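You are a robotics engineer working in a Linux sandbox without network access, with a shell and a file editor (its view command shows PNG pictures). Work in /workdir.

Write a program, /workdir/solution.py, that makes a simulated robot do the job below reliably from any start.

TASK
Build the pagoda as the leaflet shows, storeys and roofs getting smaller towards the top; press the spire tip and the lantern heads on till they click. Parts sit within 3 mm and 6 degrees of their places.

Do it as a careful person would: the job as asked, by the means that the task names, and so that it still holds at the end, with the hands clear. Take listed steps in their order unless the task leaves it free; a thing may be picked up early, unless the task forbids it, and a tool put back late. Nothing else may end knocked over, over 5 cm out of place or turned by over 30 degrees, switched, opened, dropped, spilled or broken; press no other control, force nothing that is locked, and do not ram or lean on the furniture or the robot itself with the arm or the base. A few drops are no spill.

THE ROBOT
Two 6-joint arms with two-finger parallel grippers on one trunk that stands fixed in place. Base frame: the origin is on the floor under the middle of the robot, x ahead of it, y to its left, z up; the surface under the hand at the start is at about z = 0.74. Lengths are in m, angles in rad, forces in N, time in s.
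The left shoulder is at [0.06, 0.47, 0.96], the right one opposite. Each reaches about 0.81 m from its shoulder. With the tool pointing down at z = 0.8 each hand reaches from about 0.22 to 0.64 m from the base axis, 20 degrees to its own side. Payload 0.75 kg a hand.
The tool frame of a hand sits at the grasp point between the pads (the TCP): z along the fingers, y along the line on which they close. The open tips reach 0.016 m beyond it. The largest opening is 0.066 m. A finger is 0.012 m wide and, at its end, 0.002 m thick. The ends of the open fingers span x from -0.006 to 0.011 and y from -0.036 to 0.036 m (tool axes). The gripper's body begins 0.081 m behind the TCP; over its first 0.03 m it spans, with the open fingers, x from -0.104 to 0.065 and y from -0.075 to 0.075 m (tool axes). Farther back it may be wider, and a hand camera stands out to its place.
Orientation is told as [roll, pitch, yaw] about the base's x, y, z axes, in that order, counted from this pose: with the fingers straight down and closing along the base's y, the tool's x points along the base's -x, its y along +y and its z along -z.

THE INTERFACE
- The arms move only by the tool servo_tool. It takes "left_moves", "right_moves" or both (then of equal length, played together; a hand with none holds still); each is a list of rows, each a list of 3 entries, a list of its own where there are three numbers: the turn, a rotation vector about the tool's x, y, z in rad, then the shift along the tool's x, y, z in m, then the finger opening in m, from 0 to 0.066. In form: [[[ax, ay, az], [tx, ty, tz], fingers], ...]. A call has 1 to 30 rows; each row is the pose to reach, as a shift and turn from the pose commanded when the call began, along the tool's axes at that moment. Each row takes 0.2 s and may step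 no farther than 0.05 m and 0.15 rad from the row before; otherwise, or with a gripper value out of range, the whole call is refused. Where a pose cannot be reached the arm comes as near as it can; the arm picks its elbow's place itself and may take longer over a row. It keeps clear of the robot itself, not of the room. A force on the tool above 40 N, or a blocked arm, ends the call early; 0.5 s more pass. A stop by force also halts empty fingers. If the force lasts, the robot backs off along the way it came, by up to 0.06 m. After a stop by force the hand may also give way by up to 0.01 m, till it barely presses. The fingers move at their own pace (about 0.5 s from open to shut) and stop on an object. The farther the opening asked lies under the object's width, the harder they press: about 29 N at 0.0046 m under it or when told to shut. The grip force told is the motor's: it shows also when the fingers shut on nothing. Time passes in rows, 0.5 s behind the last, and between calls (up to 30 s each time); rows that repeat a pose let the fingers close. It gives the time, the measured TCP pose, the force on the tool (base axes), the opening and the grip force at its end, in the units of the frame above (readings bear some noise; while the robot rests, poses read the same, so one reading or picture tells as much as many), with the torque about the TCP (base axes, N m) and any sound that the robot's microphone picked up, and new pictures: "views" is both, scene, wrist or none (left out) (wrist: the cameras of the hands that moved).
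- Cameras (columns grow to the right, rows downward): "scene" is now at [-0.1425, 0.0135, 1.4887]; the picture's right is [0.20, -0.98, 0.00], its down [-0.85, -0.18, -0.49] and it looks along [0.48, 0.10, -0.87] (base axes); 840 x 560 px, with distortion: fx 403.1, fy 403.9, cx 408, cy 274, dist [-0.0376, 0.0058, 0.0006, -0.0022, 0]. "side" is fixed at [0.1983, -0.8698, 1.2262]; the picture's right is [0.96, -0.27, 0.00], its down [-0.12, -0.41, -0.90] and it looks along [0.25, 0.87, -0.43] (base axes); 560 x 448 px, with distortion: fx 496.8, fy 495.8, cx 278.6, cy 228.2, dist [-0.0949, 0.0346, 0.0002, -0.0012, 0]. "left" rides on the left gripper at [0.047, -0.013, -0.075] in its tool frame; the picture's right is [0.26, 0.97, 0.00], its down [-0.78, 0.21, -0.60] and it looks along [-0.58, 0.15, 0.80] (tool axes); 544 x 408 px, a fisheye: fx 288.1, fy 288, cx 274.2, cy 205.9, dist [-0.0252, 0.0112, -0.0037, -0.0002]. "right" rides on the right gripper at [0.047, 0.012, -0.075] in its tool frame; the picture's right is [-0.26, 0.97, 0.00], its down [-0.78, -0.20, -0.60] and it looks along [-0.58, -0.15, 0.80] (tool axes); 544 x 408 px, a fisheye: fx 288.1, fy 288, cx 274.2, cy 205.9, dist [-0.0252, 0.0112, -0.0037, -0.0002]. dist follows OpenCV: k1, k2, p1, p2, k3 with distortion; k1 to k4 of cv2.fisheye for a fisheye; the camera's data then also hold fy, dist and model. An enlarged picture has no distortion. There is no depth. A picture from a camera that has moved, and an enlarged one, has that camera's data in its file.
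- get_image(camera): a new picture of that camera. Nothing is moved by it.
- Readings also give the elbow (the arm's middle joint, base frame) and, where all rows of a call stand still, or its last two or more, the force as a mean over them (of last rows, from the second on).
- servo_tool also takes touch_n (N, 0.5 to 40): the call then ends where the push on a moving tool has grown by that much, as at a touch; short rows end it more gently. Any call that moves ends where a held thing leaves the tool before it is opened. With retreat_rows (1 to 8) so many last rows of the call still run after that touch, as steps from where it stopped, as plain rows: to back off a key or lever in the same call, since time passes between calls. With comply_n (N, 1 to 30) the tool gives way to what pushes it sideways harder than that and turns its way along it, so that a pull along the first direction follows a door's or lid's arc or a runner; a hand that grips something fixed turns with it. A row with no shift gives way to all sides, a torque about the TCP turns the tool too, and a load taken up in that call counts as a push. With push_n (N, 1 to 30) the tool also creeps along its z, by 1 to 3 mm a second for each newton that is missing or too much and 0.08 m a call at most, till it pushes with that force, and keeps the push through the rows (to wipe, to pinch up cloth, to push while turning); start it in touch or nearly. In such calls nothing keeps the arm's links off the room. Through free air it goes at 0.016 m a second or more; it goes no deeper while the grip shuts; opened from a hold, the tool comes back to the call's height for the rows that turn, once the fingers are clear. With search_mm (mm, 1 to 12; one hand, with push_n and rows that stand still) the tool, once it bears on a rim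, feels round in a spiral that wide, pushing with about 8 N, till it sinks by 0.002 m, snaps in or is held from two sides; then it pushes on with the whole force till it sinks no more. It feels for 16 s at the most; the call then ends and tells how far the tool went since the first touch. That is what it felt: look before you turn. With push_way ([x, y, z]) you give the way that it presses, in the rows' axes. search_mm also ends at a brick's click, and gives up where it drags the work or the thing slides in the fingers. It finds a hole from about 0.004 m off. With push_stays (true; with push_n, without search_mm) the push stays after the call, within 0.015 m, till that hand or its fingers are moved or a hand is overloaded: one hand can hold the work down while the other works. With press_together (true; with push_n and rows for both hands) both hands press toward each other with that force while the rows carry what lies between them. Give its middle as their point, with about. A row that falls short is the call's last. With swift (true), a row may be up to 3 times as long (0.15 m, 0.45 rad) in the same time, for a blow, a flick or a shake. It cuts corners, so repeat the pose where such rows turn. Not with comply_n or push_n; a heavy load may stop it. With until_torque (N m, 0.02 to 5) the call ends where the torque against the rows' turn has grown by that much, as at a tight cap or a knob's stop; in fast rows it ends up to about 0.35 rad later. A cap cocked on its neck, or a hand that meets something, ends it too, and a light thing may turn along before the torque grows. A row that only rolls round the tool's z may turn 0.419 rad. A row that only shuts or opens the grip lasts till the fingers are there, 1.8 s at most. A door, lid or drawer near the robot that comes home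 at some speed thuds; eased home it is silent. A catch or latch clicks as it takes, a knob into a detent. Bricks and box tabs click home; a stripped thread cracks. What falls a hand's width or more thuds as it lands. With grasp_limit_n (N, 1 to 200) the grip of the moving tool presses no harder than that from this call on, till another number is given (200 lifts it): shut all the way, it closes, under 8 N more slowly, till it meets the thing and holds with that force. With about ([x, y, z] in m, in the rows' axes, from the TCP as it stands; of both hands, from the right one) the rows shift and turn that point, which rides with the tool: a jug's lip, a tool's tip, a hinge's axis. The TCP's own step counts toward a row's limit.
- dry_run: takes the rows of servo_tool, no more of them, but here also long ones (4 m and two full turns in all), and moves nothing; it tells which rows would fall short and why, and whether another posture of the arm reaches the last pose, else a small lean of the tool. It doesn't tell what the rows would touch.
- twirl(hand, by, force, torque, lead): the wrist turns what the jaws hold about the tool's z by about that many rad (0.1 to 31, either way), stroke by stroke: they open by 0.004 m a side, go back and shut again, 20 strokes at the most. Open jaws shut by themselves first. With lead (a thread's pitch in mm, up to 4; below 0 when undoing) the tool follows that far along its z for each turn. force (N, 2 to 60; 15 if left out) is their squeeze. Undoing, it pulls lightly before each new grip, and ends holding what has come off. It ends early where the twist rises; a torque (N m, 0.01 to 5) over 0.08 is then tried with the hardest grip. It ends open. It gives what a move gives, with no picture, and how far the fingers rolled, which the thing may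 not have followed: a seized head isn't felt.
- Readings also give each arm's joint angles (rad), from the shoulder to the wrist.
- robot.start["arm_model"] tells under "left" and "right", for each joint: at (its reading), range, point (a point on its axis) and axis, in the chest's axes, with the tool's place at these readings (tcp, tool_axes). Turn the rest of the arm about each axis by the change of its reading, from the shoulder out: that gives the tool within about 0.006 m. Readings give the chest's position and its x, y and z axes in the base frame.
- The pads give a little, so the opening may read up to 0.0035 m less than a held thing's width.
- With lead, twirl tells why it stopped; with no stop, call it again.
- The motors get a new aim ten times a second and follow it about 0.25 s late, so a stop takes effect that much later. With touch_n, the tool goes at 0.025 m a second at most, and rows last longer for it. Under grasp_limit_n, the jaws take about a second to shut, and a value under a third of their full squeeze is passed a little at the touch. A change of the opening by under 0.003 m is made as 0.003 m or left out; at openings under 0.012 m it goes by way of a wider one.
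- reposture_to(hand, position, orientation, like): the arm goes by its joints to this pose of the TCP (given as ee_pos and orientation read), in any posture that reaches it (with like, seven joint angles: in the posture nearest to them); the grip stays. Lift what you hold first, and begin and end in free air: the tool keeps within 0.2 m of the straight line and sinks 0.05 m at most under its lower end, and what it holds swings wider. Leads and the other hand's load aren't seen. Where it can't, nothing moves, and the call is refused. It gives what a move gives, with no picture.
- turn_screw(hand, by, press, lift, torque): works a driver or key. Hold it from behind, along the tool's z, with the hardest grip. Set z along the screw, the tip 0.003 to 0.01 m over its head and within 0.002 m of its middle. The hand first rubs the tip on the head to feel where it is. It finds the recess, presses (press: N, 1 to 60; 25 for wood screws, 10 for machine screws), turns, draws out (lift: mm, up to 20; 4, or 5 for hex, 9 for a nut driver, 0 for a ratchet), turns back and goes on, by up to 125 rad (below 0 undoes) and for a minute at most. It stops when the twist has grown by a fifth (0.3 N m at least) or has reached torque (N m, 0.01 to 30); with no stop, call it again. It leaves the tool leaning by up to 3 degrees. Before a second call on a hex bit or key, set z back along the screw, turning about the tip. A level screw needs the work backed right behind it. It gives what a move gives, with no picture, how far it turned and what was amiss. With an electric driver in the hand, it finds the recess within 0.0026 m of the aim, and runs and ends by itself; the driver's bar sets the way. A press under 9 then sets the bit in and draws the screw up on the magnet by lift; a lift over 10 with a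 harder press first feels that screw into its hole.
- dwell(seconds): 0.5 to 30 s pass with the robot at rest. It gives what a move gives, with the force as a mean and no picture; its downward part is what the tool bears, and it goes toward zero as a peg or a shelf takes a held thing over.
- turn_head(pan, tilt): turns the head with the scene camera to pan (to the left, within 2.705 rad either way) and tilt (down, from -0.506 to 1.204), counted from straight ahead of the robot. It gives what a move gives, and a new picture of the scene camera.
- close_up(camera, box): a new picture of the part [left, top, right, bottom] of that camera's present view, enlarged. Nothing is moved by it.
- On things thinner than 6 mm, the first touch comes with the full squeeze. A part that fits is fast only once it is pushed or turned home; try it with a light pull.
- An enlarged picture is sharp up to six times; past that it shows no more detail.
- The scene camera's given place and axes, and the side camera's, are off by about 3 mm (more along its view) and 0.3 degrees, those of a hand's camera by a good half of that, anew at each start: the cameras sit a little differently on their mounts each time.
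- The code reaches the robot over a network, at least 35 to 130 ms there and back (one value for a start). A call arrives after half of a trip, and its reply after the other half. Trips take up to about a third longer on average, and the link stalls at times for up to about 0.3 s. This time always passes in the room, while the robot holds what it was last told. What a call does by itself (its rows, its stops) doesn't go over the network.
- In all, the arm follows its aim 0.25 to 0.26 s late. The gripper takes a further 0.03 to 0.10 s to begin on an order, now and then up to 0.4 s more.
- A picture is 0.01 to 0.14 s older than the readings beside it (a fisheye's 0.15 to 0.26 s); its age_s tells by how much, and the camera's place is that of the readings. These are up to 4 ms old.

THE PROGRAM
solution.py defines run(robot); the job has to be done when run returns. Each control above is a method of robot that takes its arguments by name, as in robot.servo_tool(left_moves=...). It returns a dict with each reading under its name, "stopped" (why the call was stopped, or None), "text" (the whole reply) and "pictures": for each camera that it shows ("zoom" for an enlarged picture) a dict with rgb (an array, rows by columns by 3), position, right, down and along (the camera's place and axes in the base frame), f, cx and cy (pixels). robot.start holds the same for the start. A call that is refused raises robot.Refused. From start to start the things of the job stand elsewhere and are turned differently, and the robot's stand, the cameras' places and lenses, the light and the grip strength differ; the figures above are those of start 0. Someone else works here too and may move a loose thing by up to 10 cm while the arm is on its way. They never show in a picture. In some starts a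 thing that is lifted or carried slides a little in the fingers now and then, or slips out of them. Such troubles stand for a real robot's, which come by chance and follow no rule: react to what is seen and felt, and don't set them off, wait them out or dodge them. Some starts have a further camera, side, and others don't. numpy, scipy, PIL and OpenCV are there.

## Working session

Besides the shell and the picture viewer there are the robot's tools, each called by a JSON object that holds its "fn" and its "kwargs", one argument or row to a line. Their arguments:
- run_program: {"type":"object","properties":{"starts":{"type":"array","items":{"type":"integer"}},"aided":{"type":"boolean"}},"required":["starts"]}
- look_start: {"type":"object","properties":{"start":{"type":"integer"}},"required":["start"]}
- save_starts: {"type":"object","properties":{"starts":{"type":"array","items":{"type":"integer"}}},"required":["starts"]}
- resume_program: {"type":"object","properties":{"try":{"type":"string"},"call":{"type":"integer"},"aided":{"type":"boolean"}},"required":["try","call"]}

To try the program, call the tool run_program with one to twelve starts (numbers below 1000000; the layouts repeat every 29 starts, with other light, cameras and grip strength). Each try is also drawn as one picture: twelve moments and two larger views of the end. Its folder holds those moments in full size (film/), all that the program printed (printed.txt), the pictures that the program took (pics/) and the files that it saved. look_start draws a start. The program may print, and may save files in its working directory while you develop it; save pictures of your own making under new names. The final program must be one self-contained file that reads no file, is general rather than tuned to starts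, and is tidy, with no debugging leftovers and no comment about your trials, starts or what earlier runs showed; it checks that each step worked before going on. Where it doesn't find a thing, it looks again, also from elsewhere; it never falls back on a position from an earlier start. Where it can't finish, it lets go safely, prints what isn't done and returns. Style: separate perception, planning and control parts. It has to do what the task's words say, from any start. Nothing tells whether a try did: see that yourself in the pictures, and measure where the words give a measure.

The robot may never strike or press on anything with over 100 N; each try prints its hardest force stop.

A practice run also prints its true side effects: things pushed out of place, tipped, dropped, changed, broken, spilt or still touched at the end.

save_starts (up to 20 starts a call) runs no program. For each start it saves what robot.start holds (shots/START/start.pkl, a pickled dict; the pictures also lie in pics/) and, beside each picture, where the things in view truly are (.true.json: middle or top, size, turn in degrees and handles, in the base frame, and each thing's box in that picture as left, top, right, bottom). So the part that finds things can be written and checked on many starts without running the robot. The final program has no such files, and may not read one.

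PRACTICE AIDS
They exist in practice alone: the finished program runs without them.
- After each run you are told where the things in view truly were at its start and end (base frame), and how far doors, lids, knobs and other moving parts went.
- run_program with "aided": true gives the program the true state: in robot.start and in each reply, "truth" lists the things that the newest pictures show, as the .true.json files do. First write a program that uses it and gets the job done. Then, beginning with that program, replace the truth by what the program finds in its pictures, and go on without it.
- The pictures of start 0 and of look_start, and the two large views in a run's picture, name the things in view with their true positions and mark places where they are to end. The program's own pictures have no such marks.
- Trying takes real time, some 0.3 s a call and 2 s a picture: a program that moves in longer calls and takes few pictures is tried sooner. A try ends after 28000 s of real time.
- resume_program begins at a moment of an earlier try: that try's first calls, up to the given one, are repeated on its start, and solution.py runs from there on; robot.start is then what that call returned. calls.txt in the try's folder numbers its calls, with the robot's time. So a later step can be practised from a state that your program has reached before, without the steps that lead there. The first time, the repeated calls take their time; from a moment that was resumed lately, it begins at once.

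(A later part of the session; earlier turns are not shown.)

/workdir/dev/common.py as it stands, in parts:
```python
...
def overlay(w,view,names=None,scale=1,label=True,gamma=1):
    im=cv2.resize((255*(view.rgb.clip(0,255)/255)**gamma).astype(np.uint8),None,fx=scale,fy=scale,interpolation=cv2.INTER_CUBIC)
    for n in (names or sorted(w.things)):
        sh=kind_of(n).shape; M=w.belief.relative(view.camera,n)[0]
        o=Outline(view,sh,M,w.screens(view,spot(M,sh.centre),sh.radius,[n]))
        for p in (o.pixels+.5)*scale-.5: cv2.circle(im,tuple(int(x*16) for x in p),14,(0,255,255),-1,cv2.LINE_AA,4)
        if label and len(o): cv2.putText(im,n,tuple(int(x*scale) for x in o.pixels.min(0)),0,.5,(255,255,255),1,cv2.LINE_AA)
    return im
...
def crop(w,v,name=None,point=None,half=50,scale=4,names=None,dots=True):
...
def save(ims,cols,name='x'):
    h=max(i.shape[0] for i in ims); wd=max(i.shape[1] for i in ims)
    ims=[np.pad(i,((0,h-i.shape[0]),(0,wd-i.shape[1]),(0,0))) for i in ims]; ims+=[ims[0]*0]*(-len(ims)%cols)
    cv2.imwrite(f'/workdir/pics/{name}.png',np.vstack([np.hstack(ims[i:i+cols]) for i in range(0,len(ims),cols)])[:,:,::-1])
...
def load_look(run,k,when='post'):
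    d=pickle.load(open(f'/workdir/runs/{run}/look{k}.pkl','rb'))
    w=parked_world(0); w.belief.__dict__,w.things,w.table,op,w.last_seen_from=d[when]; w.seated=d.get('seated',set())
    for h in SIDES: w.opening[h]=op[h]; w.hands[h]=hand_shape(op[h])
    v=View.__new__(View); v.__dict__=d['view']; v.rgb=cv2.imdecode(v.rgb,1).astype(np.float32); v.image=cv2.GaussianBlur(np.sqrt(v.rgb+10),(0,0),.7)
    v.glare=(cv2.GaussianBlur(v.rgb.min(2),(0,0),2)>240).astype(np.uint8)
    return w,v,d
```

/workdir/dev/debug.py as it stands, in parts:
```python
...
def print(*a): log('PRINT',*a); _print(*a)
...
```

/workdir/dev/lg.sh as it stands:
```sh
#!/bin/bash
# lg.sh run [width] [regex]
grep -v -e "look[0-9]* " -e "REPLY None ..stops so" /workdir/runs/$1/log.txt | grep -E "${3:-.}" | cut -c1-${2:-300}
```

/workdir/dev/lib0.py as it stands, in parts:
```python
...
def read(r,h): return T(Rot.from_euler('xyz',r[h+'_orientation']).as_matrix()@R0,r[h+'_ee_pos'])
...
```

```bash
cd /workdir; grep -E "^\[ *(447|474) " runs/037_start102/log.txt | grep -o -E "^.{12} *look[0-9]+ [a-z]+ f[0-9]+"; dev/lg.sh 037_start87 170 "head 2|ENTER|SEARCH" | head -40; grep -E "Trouble: the head 2" -B3 runs/037_start87/log.txt | grep -o -E "look[0-9]+ [a-z]+ f[0-9]+" | tr '\n' ';'
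```

```text
[ 447   852]   look82 scene f1587
[ 474  1003]   look86 left f288
[  13    85]   ENTER spire scene [482 -335 771] tilt 1 0.62
[  13    87]   ENTER spire scene [478 -332 771] tilt 8 0.82
[  13   181]   ENTER head 2 scene [324 -270 750] tilt 136 0.59
[  34   236]   ENTER tip scene [423 -330 749] tilt 90 0.66
[  34   246]   ENTER roof tray scene [397 -498 745] tilt 0 0.69
[ 223   679] PICK head 2 right [ 327. -263.  763.] lean31 o36 q[ 0.48  0.63  1.83  0.34  1.15 -2.72]
[ 226   695] PRINT Trouble: the head 2 isn't as it was.
[ 237   750]   ENTER head 2 scene [325 -212 750] tilt 136 0.57
[ 237   765] PICK head 2 right [ 328. -217.  759.] lean31 o49 q[0.47 0.55 2.04 0.8  0.8  0.82]
[ 240   790]   ENTER head 2 right [332 -214 754] tilt 176 0.81
[ 240   790]   RECONSIDERED head 2 right [332 -214 754] tilt 136 -> 176 0.81
[ 240   805] PICK head 2 right [ 335. -223.  763.] lean42 o49 q[0.37 0.55 2.15 1.17 0.8  0.66]
[ 242   816]   ENTER head 2 right [331 -213 750] tilt 164 0.81
[ 242   816]   RECONSIDERED head 2 right [331 -213 750] tilt 178 -> 164 0.81
[ 242   828] PICK head 2 right [ 326. -206.  758.] lean44 o49 q[ 1.1   0.74  1.75 -0.69  1.2  -0.6 ]
[ 246   846]   ENTER head 2 right [329 -211 750] tilt 163 0.81
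[ 246   846]   RECONSIDERED head 2 right [329 -211 750] tilt 163 -> 163 0.81
[ 246   861] PICK head 2 right [ 331. -214.  763.] lean43 o49 q[ 0.4   0.66  1.91  0.84  1.05 -2.52]
[ 249   883] PRINT Trouble: the head 2 isn't as it was.
[ 260   963]   ENTER head 2 scene [644 541 750] tilt 136 0.56
[ 260   984] PICK head 2 left [647. 541. 763.] lean16 o49 q[ 0.14  0.91  1.16 -0.07  0.8   0.24]
[ 263  1009] PRINT Trouble: the head 2 isn't as it was.
[ 273  1078]   ENTER head 2 scene [655 571 750] tilt 136 0.54
[ 273  1103] PICK head 2 left [658. 570. 763.] lean16 o49 q[ 0.19  0.97  1.04 -0.09  0.87  0.31]
[ 276  1128] PRINT Trouble: the head 2 isn't as it was.
[ 286  1217]   ENTER head 2 scene [644 496 750] tilt 136 0.54
[ 286  1240] PICK head 2 left [647. 496. 763.] lean16 o49 q[ 0.05  0.89  1.2  -0.    0.78  0.02]
[ 289  1266] PRINT Trouble: the head 2 isn't as it was.
[ 299  1319]   ENTER head 2 scene [327 -263 750] tilt 136 0.57
[ 299  1333] PICK head 2 right [ 334. -263.  759.] lean31 o49 q[0.49 0.67 1.77 0.29 1.2  0.37]
[ 302  1357]   ENTER head 2 right [331 -267 751] tilt 172 0.88
[ 302  1357]   RECONSIDERED head 2 right [331 -267 751] tilt 136 -> 172 0.88
[ 302  1373] PICK head 2 right [ 334. -276.  760.] lean42 o49 q[0.21 0.53 2.23 1.13 0.82 0.72]
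[ 315  1400] PRINT Trouble: the fingers didn't close on the head 2.
[ 325  1449]   ENTER head 2 scene [649 517 750] tilt 136 0.54
[ 325  1473] PICK head 2 left [652. 517. 763.] lean16 o49 q[ 0.09  0.91  1.15 -0.03  0.8   0.1 ]
[ 328  1498] PRINT Trouble: the head 2 isn't as it was.
[ 338  1549]   ENTER head 2 scene [654 571 750] tilt 136 0.57
[ 338  1578] PICK head 2 left [657. 571. 763.] lean16 o49 q[ 0.19  0.96  1.05 -0.09  0.87  0.29]
[ 341  1601] PRINT Trouble: the head 2 isn't as it was.
look42 right f288;look47 right f288;look49 left f288;look51 left f288;look53 left f288;look60 left f288;look62 left f288;look64 left f288;
```

```bash
cd /workdir; head -12 runs/037_start87/log.txt | cut -c1-250; python - <<'EOF'
exec(open('/workdir/dev/common.py').read())
w,v,d=load_look('037_start102',82); a=crop(w,v,point=[.474,.437,.77],half=200,scale=1,dots=False)
w,v,d=load_look('037_start102',86); b=v.rgb.astype(np.uint8)
w,v,d=load_look('037_start87',43); print(v.size,w.table,sorted(w.things)); c=overlay(w,v); c=cv2.resize(c,None,fx=1400/c.shape[1],fy=1400/c.shape[1],interpolation=cv2.INTER_AREA)
save([np.hstack([a,b[:400]]),c],1)
im=cv2.imread('/workdir/pics/x.png'); cv2.imwrite('/workdir/pics/x.png',np.vstack([im[:400],im[len(im)//2:]]))
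EOF
```

```text
[  13    24]   look1 scene f1504 0.1s x1: base 0.87/329/2.5/s6, leaflet 0.96/57/1.9/s9  
[  13    85]   ENTER spire scene [482 -335 771] tilt 1 0.62
[  13    87]   ENTER spire scene [478 -332 771] tilt 8 0.82
[  13    87]   RECONSIDERED spire scene [478 -332 771] tilt 1 -> 8 0.82
[  13   181]   ENTER head 2 scene [324 -270 750] tilt 136 0.59
[  13   182] SURVEY missing ['roof tray', 'parts tray'] 92s
[  13   182] PICK stairs right [ 333. -154.  772.] lean15 o43 q[0.77 0.65 1.65 0.21 1.05 0.65]
[  16   208]   look2 right f288 1.1s x4: head 2 NO, ring 3 0.90/116/1.7/s5, post 1 0.40/93/1.2/s3, stairs 0.78/105/6.4/s4, storey 2 0.98/105/2.5/s8, head 1 NO, storey 4 0.82/90/1.1/s3, base NO MISSING {'head 1', 'head 2'}
[  18   212]   look3 right f288 1.0s x4: head 2 NO, ring 3 0.92/116/1.6/s12, storey 2 0.98/105/0.2/s1, post 1 0.48/92/2.2/s10, stairs 0.82/92/0.4/s2, head 1 0.54/52/0.4/s0, storey 4 0.80/62/0.2/s0, base 0.83/22/0.5/s3 MISSING {'head 2'}
[  22   215]   approach up [-2.2 -1.0 -3.7] [-0.5 0.1 -0.4] n 4 tilt [0.3 0.1 -0.0]
[  25   220]   grasp w-1.0 [1.0 -0.2 0.3 -0.2 0.4 -0.0]
[  26   222] RECOVER
[2435 1080] [[ 0.235 -0.63 ]
 [ 0.995  0.665]] ['base', 'head 1', 'leaflet', 'post 1', 'post 2', 'ring 1', 'ring 2', 'ring 3', 'roof 1', 'roof 2', 'roof 3', 'roof 4', 'roof 5', 'roof tray', 'spire', 'stairs', 'storey 1', 'storey 2', 'storey 3', 'storey 4', 'storey 5', 'tip']
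```

View /workdir/pics/x.png

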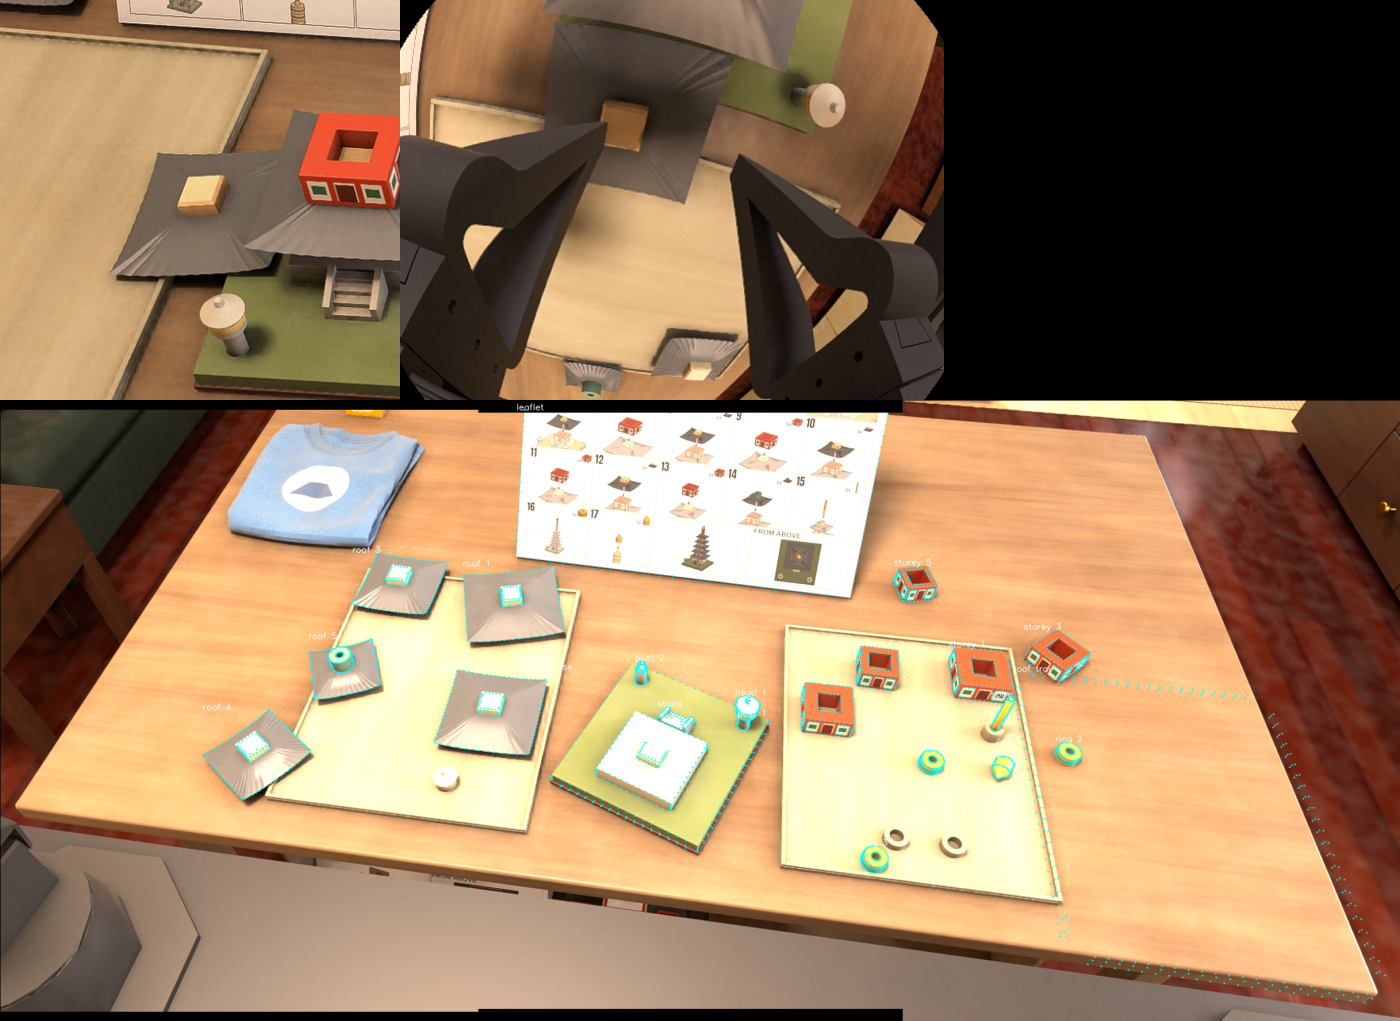

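```bash
cd /workdir && wc -l src/* && cat src/s3_world.py
```

```text
   119 src/s0_geometry.py
   313 src/s1_models.py
   312 src/s2_perception.py
   481 src/s3_world.py
   443 src/s4_planning.py
   239 src/s5_control.py
   454 src/s6_job.py
  2361 total
FIXTURES = ("leaflet", "roof tray", "parts tray")
# Things are searched for in this order, each group among what the groups before it leave unexplained.
SEARCH_ORDER = (("base",), ("leaflet",), ("roof tray", "parts tray"), tuple(f"roof {n}" for n in range(1, 6)),
                tuple(f"storey {n}" for n in range(1, 6)), ("spire", "ring 1", "ring 2", "ring 3", "tip"),
                ("stairs", "head 1", "head 2", "post 1", "post 2"))
WORK_AREA = np.array([[0.15, -0.8], [1.0, 1.1]])
SHARP = 1.5 / MM  # pixels per metre from which small parts show well
JOINT_ERROR = np.diag((np.array([0.7, 0.7, 0.9, 1.5, 2.0, 4.5]) * DEG) ** 2)
TOOL_ERROR = spread(1.2, 1.2, 1.2, 0.3, 0.3, 0.3)
PINCH, FINGERTIPS = np.array([[3.6, 0, 11], [3.6, 0, 15.5]]) * MM
PIN_INSIDE = 3.5 * MM  # how far a pin reaches into a part that holds on it but hasn't clicked
FOREARM_SHAPE = Shape().solid(rectangle(90, 90, -30), rectangle(90, 90, 330))


def kind_of(name):
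    return KINDS.get(name) or KINDS[name.rsplit(" ", 1)[0]]


class World:
    """What is known of the arms, the cameras and the things on the table, and how pictures change it."""

    def __init__(self, cameras):
        self.belief = Belief()
        self.things, self.seated, self.mirages, self.table = set(), set(), [], WORK_AREA
        self.opening, self.hands, self.last_seen_from = {}, {}, {}
        self.belief.put("scene", None, np.eye(4), spread(3, 3, 4, 0.3, 0.3, 0.3))
        for side, (tool, camera) in cameras.items():
            self.belief.put(f"{side} arm", None, tool, JOINT_ERROR)
            self.belief.put(f"{side} hand", f"{side} arm", np.eye(4), TOOL_ERROR)
            self.belief.put(side, f"{side} hand", invert(tool) @ camera, spread(1.2, 1.2, 2, 0.15, 0.15, 0.15))
            self.last_seen_from[side] = tool
        self.pose = self.belief.pose

    def read_arm(self, side, q, opening):
        self.belief.read_joints(side, q)
        if abs(opening - self.opening.get(side, -1)) > 0.2 * MM:
            self.opening[side], self.hands[side] = opening, hand_shape(opening)

    def joints(self, side):
        return inverse(side, self.pose(f"{side} hand"))

    def age_arms(self):
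        """What is known of a hand's error holds only near the posture it was learnt in."""
        for side in SIDES:
            tool = forward(side, self.belief.readings[side])
            way = untwist(invert(self.last_seen_from[side]) @ tool)
            distance = norm(way[:3]) + 0.1 * norm(way[3:])
            if distance > 0.3 * MM:
                self.belief.fade(f"{side} hand", np.exp(-(distance / 0.25) ** 2 / 2 - 0.003), TOOL_ERROR)
                self.last_seen_from[side] = tool

    def held(self, side):
        return next((name for name in self.things if self.belief.parent[name] == f"{side} hand"), None)

    def mounted(self, name):
        return name in self.things and self.belief.parent[name] == "base"

    def loose(self, name):
        return name in self.things and self.belief.parent[name] is None

    def dismiss(self, name):
        """A close look hasn't shown a thing, so what the head camera sees at that place may be a mirage."""
        self.things.remove(name)
        self.mirages.append((kind_of(name), spot(self.pose(name), kind_of(name).shape.centre)))

    def grasp(self, side, name, grip):
        """The fingers have closed on a part: it is now between their middles and square to them."""
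        hand = f"{side} hand"
        self.belief.attach(name, hand)
        off = untwist(invert(grip @ shift(*PINCH)) @ invert(self.belief.local[name]) @ shift(*PINCH))
        centred = invert(grip @ shift(*PINCH) @ twist(off * [1, 0, 1, 0, 1, 0]) @ shift(*-PINCH))
        self.belief.loosen(name, self.in_hand(name, 0.3, 3, 0.3, 3, 1, 3))
        self.belief.constrain(hand, name, centred, self.in_hand(name, 30, 0.25, 30, 0.7, 30, 0.5))

    def in_hand(self, name, *deviations):
        """Covariance of a held part from deviations in the tool's axes, about the fingertips."""
        carry = adjoint(invert(self.belief.local[name]) @ shift(*PINCH))
        return carry @ spread(*deviations) @ carry.T

    def on_floor(self, name, *deviations):
        """Covariance of a part from deviations in the base's axes."""
        carry = adjoint(invert(self.pose(name)) @ shift(*self.pose(name)[:3, 3]))
        return carry @ spread(*deviations) @ carry.T

    def rest_on_floor(self, name):
        """A part that was let go has sunk into its nearest rest."""
        pose, kind = self.pose(name), kind_of(name)
        rest = max(kind.rests, key=lambda each: -abs(each[2, 2] - pose[2, 2]))
        if abs(rest[2, 2]) < 0.9:
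            pose = pose @ spin(2, np.arctan2(-pose[2, 1], -pose[2, 0]))
        self.belief.put(name, None, self.grounded(kind, pose, rest), kind.looseness(rest, 8))

    def grounded(self, kind, pose, rest):
        """The pose near this one in which a thing has this rest on the floor."""
        footing = pose @ invert(rest)
        height = self.floor(footing[None, :2, 3])[0] if kind.shape.radius < 0.1 else TABLE
        return shift(*footing[:2, 3], height) @ spin(2, np.arctan2(footing[1, 0], footing[0, 0])) @ rest

    def seat(self, name, support, pose):
        """A part stands in its seat, which is at this pose, and may lean within its play."""
        seat, play = invert(self.pose(support)) @ pose, kind_of(name).play
        self.belief.put(name, "base", invert(self.pose("base")) @ pose, spread(5, 5, 5, 8, 8, 5))
        self.belief.constrain(support, name, seat, spread(0.3, 0.3, 0.4, play, play, 1))
        self.belief.loosen("base", spread(0.3, 0.3, 0, 0, 0, 0.2))
        self.seated.add(name)

    def relocate_base(self, view):
        """Searches for a base that was moved; what stands on it has gone along."""
        carried = {name for name in self.things if self.mounted(name)}
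        self.things -= carried | {"base"}
        self.detect(view, ["base"])
        self.things |= carried | {"base"}

    def floor(self, places):
        """Height of the table, a tray or the base at places (x, y)."""
        points = np.c_[places, np.zeros(len(places))]
        height = np.full(len(places), TABLE)
        for name, half, y, z in (("roof tray", (170, 135), 0, 6), ("parts tray", (160, 130), 0, 6),
                                 ("base", (83, 88), 0, 14), ("base", (42, 42), 25, 30)):
            if name in self.things:
                local = apply(invert(self.pose(name)), points + TABLE * UP)[:, :2] / MM - [0, y]
                height[(abs(local) < half).all(1)] = TABLE + z * MM
        return height

    def screens(self, view, point, radius, skip=()):
        """The shapes that may hide a ball given in the camera's axes, with their poses and margins."""
        to_camera = invert(self.pose(view.camera))
        found = [(kind_of(name).shape, to_camera @ self.pose(name), -0.8 * MM)
                 for name in sorted(self.things) if name not in skip]
        for side in SIDES:
            own = side == view.camera
            found.append((self.hands[side], to_camera @ self.pose(f"{side} hand"), (0.5 if own else 2.5) * MM))
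            found += [] if own else [(FOREARM_SHAPE, to_camera @ frame, 0.0)
                                     for frame in links(side, self.joints(side))[1:3]]
        near = []
        for shape, pose, grow in found:
            centre = spot(pose, shape.centre)
            along = np.clip(centre @ point / (point @ point), 0, 1)
            if norm(centre - along * point) < shape.radius + radius:
                near.append((shape, pose, grow))
        return near

    @contextlib.contextmanager
    def imagining(self, side, tool):
        """For a moment, believes the hand to be elsewhere."""
        real = self.belief.local[f"{side} arm"]
        self.belief.local[f"{side} arm"] = tool @ invert(self.belief.local[f"{side} hand"])
        yield
        self.belief.local[f"{side} arm"] = real

    @contextlib.contextmanager
    def without(self, names):
        """For a moment, believes these things to be gone."""
        real = self.things
        self.things = real - set(names)
        yield
        self.things = real

    def outline(self, view, name):
        shape, pose = kind_of(name).shape, invert(self.pose(view.camera)) @ self.pose(name)
        return Outline(view, shape, pose, self.screens(view, spot(pose, shape.centre), shape.radius, [name]))

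    def calibrate(self, view):
        """Finds where a hand's camera sits, from the open fingers in its picture."""
        side = view.camera
        pose, jacobian = self.belief.relative(side, f"{side} hand")
        cov = jacobian @ self.belief.cov @ jacobian.T + spread(0.15, 0.15, 0.15, 0.03, 0.03, 0.03)
        match = best_match(view, self.hands[side], pose, cov, [])
        if match and match.support > 0.25:
            self.belief.absorb(jacobian, cov, untwist(invert(pose) @ match.pose), match.information)

    def match(self, view, name, doubt=0.0):
        """Looks for a thing near where it is believed to be; doubt widens the search.

        The thinner a thing is, the less its size in the picture is trusted to tell its distance.
        """
        shape = kind_of(name).shape
        pose, jacobian = self.belief.relative(view.camera, name)
        depth = np.r_[spot(pose, shape.centre) @ pose[:3, :3] * 0.08 * MM / shape.corners[:, 0].max(), 0, 0, 0]
        cov = (jacobian @ self.belief.cov @ jacobian.T + spread(0.12, 0.12, 0.12, 0.1, 0.1, 0.1)
               + np.outer(depth, depth) + doubt)
        screens = self.screens(view, spot(pose, shape.centre), shape.radius, [name])
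        return best_match(view, shape, pose, cov, screens), pose, jacobian, cov

    def doubt(self, name):
        """Which node has moved if a thing was nudged or has slid in the fingers, and the covariance of that."""
        node = "base" if name in self.seated else name
        parent, wobble = self.belief.parent[node], min(kind_of(node).wobble, 0.5)
        if parent is None:
            return node, self.on_floor(node, 4, 4, 0.3, wobble, wobble, 5)
        if parent == "base":
            return node, self.on_floor(node, 3, 3, 2, 6, 6, 2)
        return node, self.in_hand(node, 3, 0.5, 3, 2, 8, 1)

    def observe(self, view, name, least=None, doubtful=False):
        """Updates the belief from one thing in a picture. Returns the match, or None if it isn't convincing.

        A doubtful thing is also looked for farther off; only a clear fit may move the base that way.
        """
        self.age_arms()
        least = least or kind_of(name).faintest
        match, pose, jacobian, cov = self.match(view, name)
        if doubtful:
            node, doubt = self.doubt(name)
            carry = jacobian[:, self.belief.slot[node]]
            wider = self.match(view, name, carry @ doubt @ carry.T)
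            found, needed = wider[0], max(least, match.support + 0.08 if match else 0)
            if found and found.support > needed and (node != "base" or found.count > 40 and found.support > 0.55):
                self.belief.loosen(node, doubt)
                match, pose, jacobian, cov = wider
        if match is None or match.support < least or match.surprise > 60:
            return None
        self.belief.absorb(jacobian, cov, untwist(invert(pose) @ match.pose), match.information)
        return match

    def update(self, view, doubtful=()):
        """Observes the things that a picture should show. Returns those it shows, and those plainly missing.

        A false fit of the first thing would spoil all others, so a poor outcome is tried anew with another first.
        """
        self.age_arms()
        outlines = {name: self.outline(view, name) for name in sorted(self.things)}
        weights = {name: len(outline) * min(outline.scale.mean() / SHARP, 1) ** 3
                   for name, outline in outlines.items() if len(outline) >= 12}
        names, best = sorted(weights, key=lambda name: -weights[name]), (-np.inf, self.belief.saved(), {})
        for first in names[:4]:
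            before = self.belief.saved()
            matches = {name: self.observe(view, name, doubtful=name in doubtful)
                       for name in dict.fromkeys([first, *names])}
            quality = sum(weights[name] * match.support for name, match in matches.items() if match)
            if quality > 1.02 * best[0]:
                best = quality, self.belief.saved(), matches
            self.belief.restore(before)
            if quality > 0.7 * sum(weights.values()):
                break
        self.belief.restore(best[1])
        seen = {name for name, match in best[2].items() if match}
        return seen, {name for name in set(names) - seen if outlines[name].scale.mean() > 0.75 * SHARP
                      and len(outlines[name]) > max(25, 0.6 * outlines[name].total)}

    def suppose(self, view, name, pose, pin):
        """Tries whether a thing that has gone stands on the base at about this pose, or leans on its pin."""
        self.belief.put(name, "base", invert(self.pose("base")) @ pose, spread(2, 2, 3, 5, 5, 3))
        if self.observe(view, name, 0.6):
            self.things.add(name)
        if pin is not None:
            self.reconsider(view, name, pin)
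        return name in self.things

    def reconsider(self, view, name, pin=None):
        """Tries whether a thing lies quite differently, about its middle or on a pin; tells if that fits better."""
        kind, parent, now = kind_of(name), self.belief.parent[name], self.match(view, name)[0]
        with self.without([name]):
            if pin is None:
                match = self.tumbled(view, kind, spot(self.pose(name), kind.shape.centre), loose=parent is None)
            else:
                match = self.tumbled(view, kind, pin, PIN_INSIDE * UP, loose=False)
            if match is None or match.visible < 0.5 or match.support < 0.55:
                return False
            if parent is None and self.overlaps(kind, self.pose(view.camera) @ match.pose):
                return False
        if now and name in self.things and (match.support < now.support + 0.1 or match.evidence < 1.15 * now.evidence):
            return False
        self.enter(view, name, parent, self.pose(view.camera) @ match.pose, kind.about_middle(3, 4))
        return True

    def enter(self, view, name, parent, pose, cov):
        """Takes in a thing that a picture shows at about this pose."""
        kind = kind_of(name)
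        if name.startswith("storey") and upside_down(view, kind.width, invert(self.pose(view.camera)) @ pose):
            flip = shift(*2 * kind.shape.centre) @ UPSIDE_DOWN
            pose, cov = pose @ flip, adjoint(flip) @ cov @ adjoint(flip).T
        self.belief.put(name, parent, invert(self.pose(parent)) @ pose, cov)
        self.things.add(name)
        self.observe(view, name, 0.2)

    def floor_grid(self, view, step, height=0.0):
        """A grid of places over the table, where the picture shows them, and whether it does."""
        places = np.stack(np.meshgrid(*[np.arange(a, b, step) for a, b in self.table.T]), -1)
        points = np.c_[places.reshape(-1, 2), self.floor(places.reshape(-1, 2)) + height]
        seen = apply(invert(self.pose(view.camera)), points).reshape(*places.shape[:2], 3)
        return places, view.pixels(seen), view.shows(seen)

    def find_table(self, view):
        """The table is the largest patch of the colour that prevails in front of the robot."""
        places, pixels, shown = self.floor_grid(view, 0.005)
        hues, light = lookup(view.hues(), pixels), lookup(view.rgb, pixels).mean(-1)
        near = shown & (abs(places - [0.5, 0.15]) < [0.18, 0.55]).all(-1) & (light > 40)
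        samples = hues[near][::20]
        wood = samples[(norm(samples[:, None] - samples, axis=-1) < 0.09).sum(1).argmax()]
        alike = shown & (norm(hues - wood, axis=-1) < 0.16)
        alike &= light > 0.55 * np.median(light[alike])
        labels = cv2.connectedComponents(cv2.morphologyEx(alike.astype(np.uint8), cv2.MORPH_OPEN, np.ones((3, 3))))[1]
        top = labels == np.bincount(labels[labels > 0]).argmax()
        xs, ys = places[0, top.sum(0) > 0.1 * top.sum(0).max(), 0], places[top.sum(1) > 0.1 * top.sum(1).max(), 0, 1]
        self.table = np.array([[xs.min(), ys.min()], [xs.max(), ys.max()]])

    def colour_cast(self, view, hues, free):
        """How the hues of this picture differ from the nominal ones, judged by the bare table and trays."""
        places, pixels, shown = self.floor_grid(view, 0.01)
        shown &= lookup(free, pixels) > 0
        raised = self.floor(places[shown]) > TABLE
        casts = lookup(hues, pixels)[shown] - np.where(raised[:, None], HUES["tray"][:2], HUES["wood"][:2])
        casts = casts[::1 + len(casts) // 600]
        agreeing = norm(casts[:, None] - casts, axis=-1) < 0.07
        return casts[agreeing[agreeing.sum(1).argmax()]].mean(0) if len(casts) else np.zeros(2)

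    def colour_seeds(self, view, kind, like, free, count):
        """Places on the floor where the picture has a patch of the kind's colour that nothing known explains."""
        radius = kind.shape.radius
        height = spot(kind.rests[0], kind.shape.centre)[2]
        places, pixels, shown = self.floor_grid(view, np.clip(radius / 5, 0.003, 0.02), height)
        if not shown.any():
            return []
        distance = np.median(norm(np.c_[places[shown], np.full(shown.sum(), TABLE)] - self.pose(view.camera)[:3, 3],
                                  axis=1))
        width = 0.4 * radius * view.focal[0] / distance
        shrink = max(1.0, width / 4)
        small = cv2.resize(np.dstack([like, free]), None, fx=1 / shrink, fy=1 / shrink, interpolation=cv2.INTER_AREA)
        near, around = (lookup(cv2.GaussianBlur(small, (0, 0), k * width / shrink), pixels / shrink) for k in (1, 3))
        score = shown * (near[..., 0] - (radius < 0.04) * near[..., 1] * around[..., 0] / (around[..., 1] + 0.01))
        return peaks(places[score > 0.03], score[score > 0.03], 0.75 * radius, count)

    def edge_seeds(self, view, kind, rests, free, count):
        """Places on the floor where the picture has unexplained edges like those the kind would have there."""
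        to_camera, height = invert(self.pose(view.camera)), self.pose(view.camera)[2, 3] - TABLE
        places, pixels, shown = self.floor_grid(view, 0.002, spot(kind.rests[0], kind.shape.centre)[2])
        width = 1 + int(0.8 * kind.shape.radius * view.focal[0] / height)
        busy = lookup(cv2.blur(norm(view.grain(0), axis=2) * free, (width, width)) * free, pixels)[shown]
        busiest = np.argsort(-busy)[:min(30000, len(busy) // 3)]
        places, pixels = places[shown][busiest], pixels[shown][busiest]
        blocks, scores = places // (0.13 * height) @ [1, 1000], np.zeros(len(places))
        for block in np.unique(blocks):
            members = np.nonzero(blocks == block)[0]
            middle = members[norm(places[members] - places[members].mean(0), axis=1).argmin()]
            footing = to_camera @ shift(*places[middle], self.floor(places[None, middle])[0])
            for attitude in np.vstack([kind.headings(rest) @ rest for rest in rests]):
                outline = Outline(view, kind.shape, footing @ attitude, [])
                if len(outline) >= 10:
                    moved = outline.pixels + (pixels[members] - pixels[middle])[:, None]
                    support = outline.support(view, moved, 1.2 * MM * outline.scale.mean()) * lookup(free, moved)
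                    scores[members] = np.maximum(scores[members], support.mean(1))
        return peaks(places[scores > 0.05], scores[scores > 0.05], 0.75 * kind.shape.radius, count)

    def resting_fits(self, view, kind, seeds, rests, draws):
        """Fits of a kind that rests on the floor at its seeds, as (match, pose, covariance)."""
        shape, to_camera, found = kind.shape, invert(self.pose(view.camera)), []
        for place in seeds:
            footing = self.grounded(kind, shift(*place), np.eye(4))
            screens = self.screens(view, spot(to_camera @ footing, shape.centre), 1.5 * shape.radius)
            tries = []
            for rest in rests:
                cov = kind.looseness(rest, 0.24 * shape.radius / MM)
                for yaw in kind.headings(rest)[:1 if kind is KINDS["leaflet"] else None]:
                    tries += [(score, pose, blur, rest, cov) for score, pose, blur in
                              guesses(view, shape, to_camera @ footing @ yaw @ rest, cov, screens, 2, draws)]
            for _, pose, blur, rest, cov in sorted(tries, key=lambda entry: -entry[0])[:5]:
                if match := refine(view, shape, pose, pose, cov, screens, blur):
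                    found.append((match, self.grounded(kind, invert(to_camera) @ match.pose, rest),
                                  kind.looseness(rest, 8)))
        return found

    def tumbled(self, view, kind, point, pivot=None, loose=True):
        """The best fit of a kind that has its pivot, or else its middle, near a point; None if there is none.

        A loose thing may be tilted any way and rests on something; any other only leans.
        """
        shape, size = kind.shape, kind.shape.radius / MM
        pivot, slide = (shape.centre, 0.16 * size) if pivot is None else (pivot, 1.3)
        place = invert(self.pose(view.camera)) @ shift(*point)
        screens = self.screens(view, place[:3, 3], 1.5 * shape.radius + norm(pivot - shape.centre))
        tries = [guess for attitude in kind.tumbles(180 if loose else 54) for guess in guesses(
            view, shape, place @ attitude @ shift(*-pivot), kind.about_middle(slide, 5), screens, 1,
            300 if loose else 800)]
        matches = [best_match(view, shape, pose, kind.about_middle(slide / 2, 6), screens, 2)
                   for _, pose, _ in sorted(tries, key=lambda entry: -entry[0])[:16]]
        match = max(filter(None, matches), key=lambda each: each.support * min(1.0, 0.4 + each.visible), default=None)
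        if match and loose:
            return best_match(view, shape, self.settled(view, shape, match.pose), kind.about_middle(1, 2), screens, 2)
        return match

    def settled(self, view, shape, pose):
        """A pose in a camera's axes, slid along the line of sight to where the shape rests on something."""
        ray, slides = spot(pose, shape.centre), np.arange(-0.05, 0.05, 0.001)
        poses = np.array([shift(*slide * ray / norm(ray)) @ pose for slide in slides])
        points = apply(self.pose(view.camera) @ poses, np.vstack([shape.corners, shape.points[::3]]))
        gap = np.min([points[..., 2] - TABLE] + [kind_of(name).shape.distance(apply(invert(self.pose(name)), points))
                                                 for name in self.things], axis=(0, 2))
        return poses[np.argmin(abs(gap) + 0.1 * abs(slides))]

    def unexplained(self, view, names):
        """The pixels over the table that neither these things nor the hands fill."""
        mask = np.zeros(view.size[::-1], np.float32)

        def fill(points, value):
            points = points[view.shows(points, -view.size.max())]
            if len(points) > 2:
                cv2.fillConvexPoly(mask, cv2.convexHull(view.pixels(points).astype(np.int32)), value)

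        places = self.floor_grid(view, 0.01)[0].reshape(-1, 2)
        fill(apply(invert(self.pose(view.camera)), np.c_[places, np.full(len(places), TABLE)]), 1)
        shapes = [(kind_of(name).shape, name) for name in names] + [(self.hands[s], f"{s} hand") for s in SIDES]
        for shape, node in shapes:
            for corners in shape.pieces:
                fill(apply(self.belief.relative(view.camera, node)[0], corners), 0)
        return mask

    def overlaps(self, kind, pose):
        """Whether a thing at this pose would stand inside another. Only slim things fit into the trays' holders."""
        core = apply(pose, kind.shape.centre + 0.7 * (kind.shape.corners - kind.shape.centre))
        core = np.vstack([core, core.mean(0)])
        for name in self.things:
            local = apply(invert(self.pose(name)), core)
            if not name.endswith("tray"):
                if kind_of(name).shape.distance(local).min() < -1.5 * MM:
                    return True
            elif "tray" in kind.colours:
                if norm(local[-1, :2]) < 0.2:
                    return True
            elif name == "parts tray":
                if any(norm(local[-1, :2] / MM - [x, y]) < radius + 0.3 * kind.width / MM and kind.width / MM > 2 * bore
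                       for x, y, radius, bore, _ in HOLDERS):
                    return True
        return False

    def credit(self, view, kind, pose):
        """How far a find is trusted: less for each mirage at its place, and not if it is tiny in a hand's picture."""
        centre = spot(pose, kind.shape.centre)
        if view.camera != "scene":
            return float(kind.shape.radius / norm(centre - self.pose(view.camera)[:3, 3]) > 0.06)
        return 0.8 ** sum(other is kind and norm(place - centre) < 0.012 for other, place in self.mirages)

    def candidates(self, view, kind, like, free, effort, count):
        """Places where a picture may show a thing of a kind, as (score, pose, covariance)."""
        shape, rests = kind.shape, kind.rests if effort == 2 else kind.rests[:kind.usual]
        core = shape.centre + 0.7 * (shape.outline(np.array([1.0, 0, 0]))[0] - shape.centre)

        def score(match):
            colour = lookup(like, view.pixels(apply(match.pose, core))[None]).mean()
            return match.support * min(1.0, 0.3 + 2 * colour) * min(1.0, 0.4 + match.visible) * (match.visible > 0.4)

        seeds = self.colour_seeds(view, kind, like, free, count)
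        if shape.radius < 0.03 and (effort or kind is KINDS["post"]):
            seeds += self.edge_seeds(view, kind, rests, free, count // 2)
        found = [(score(match), pose, cov) for match, pose, cov in
                 self.resting_fits(view, kind, seeds, rests, 3000 if effort == 1 else 1000)]
        if effort == 2 and found and kind.grips is not None:
            middles = [spot(self.grounded(kind, shift(*place), rests[0]), shape.centre) for place in seeds[:2]]
            middles += peaks(np.array([spot(pose, shape.centre) for _, pose, _ in found]),
                             np.array([entry[0] for entry in found]), shape.radius, 3)
            for match in filter(None, (self.tumbled(view, kind, middle) for middle in middles)):
                found.append((0.85 * score(match), self.pose(view.camera) @ match.pose, kind.about_middle(3, 4)))
        return found

    def detect_group(self, view, hues, missing, effort):
        """Enters the best fits for the missing things of one group; tells whether there was any."""
        free = self.unexplained(view, [name for name in self.things if not name.endswith("tray")
                                       and (name != "base" or effort < 2)])
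        balanced, found, before = hues - self.colour_cast(view, hues, free).astype(np.float32), [], len(self.things)
        for kind in dict.fromkeys(map(kind_of, missing)):
            like = likeness(balanced, kind.colours, 1.5 if effort else 1.0) * free
            count = (3 if kind.shape.radius > 0.1 else 8 + len(missing)) * (2 if effort else 1)
            found += [(*entry, kind) for entry in self.candidates(view, kind, like, free, effort, count)]
        least = (0.6, 0.55, 0.45)[effort]
        found = [(score * self.credit(view, kind, pose), pose, cov, kind) for score, pose, cov, kind in found]
        for score, pose, cov, kind in sorted(found, key=lambda entry: -entry[0]):
            name = next((name for name in missing if kind_of(name) is kind and name not in self.things), None)
            if name and score > least and not self.overlaps(kind, pose):
                self.enter(view, name, None, pose, cov)
                if score < 0.7 and kind.grips is not None:
                    self.reconsider(view, name)
                least = max(least, 0.7 * score)
        return len(self.things) > before

    def detect(self, view, wanted):
        """Searches a picture for things. Effort 1 takes colours less strictly; effort 2 also tries all attitudes."""
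        hues = view.hues()
        for effort, group in itertools.product(range(3), SEARCH_ORDER):
            while missing := [name for name in group if name in wanted and name not in self.things]:
                if not self.detect_group(view, hues, missing, effort):
                    break
```

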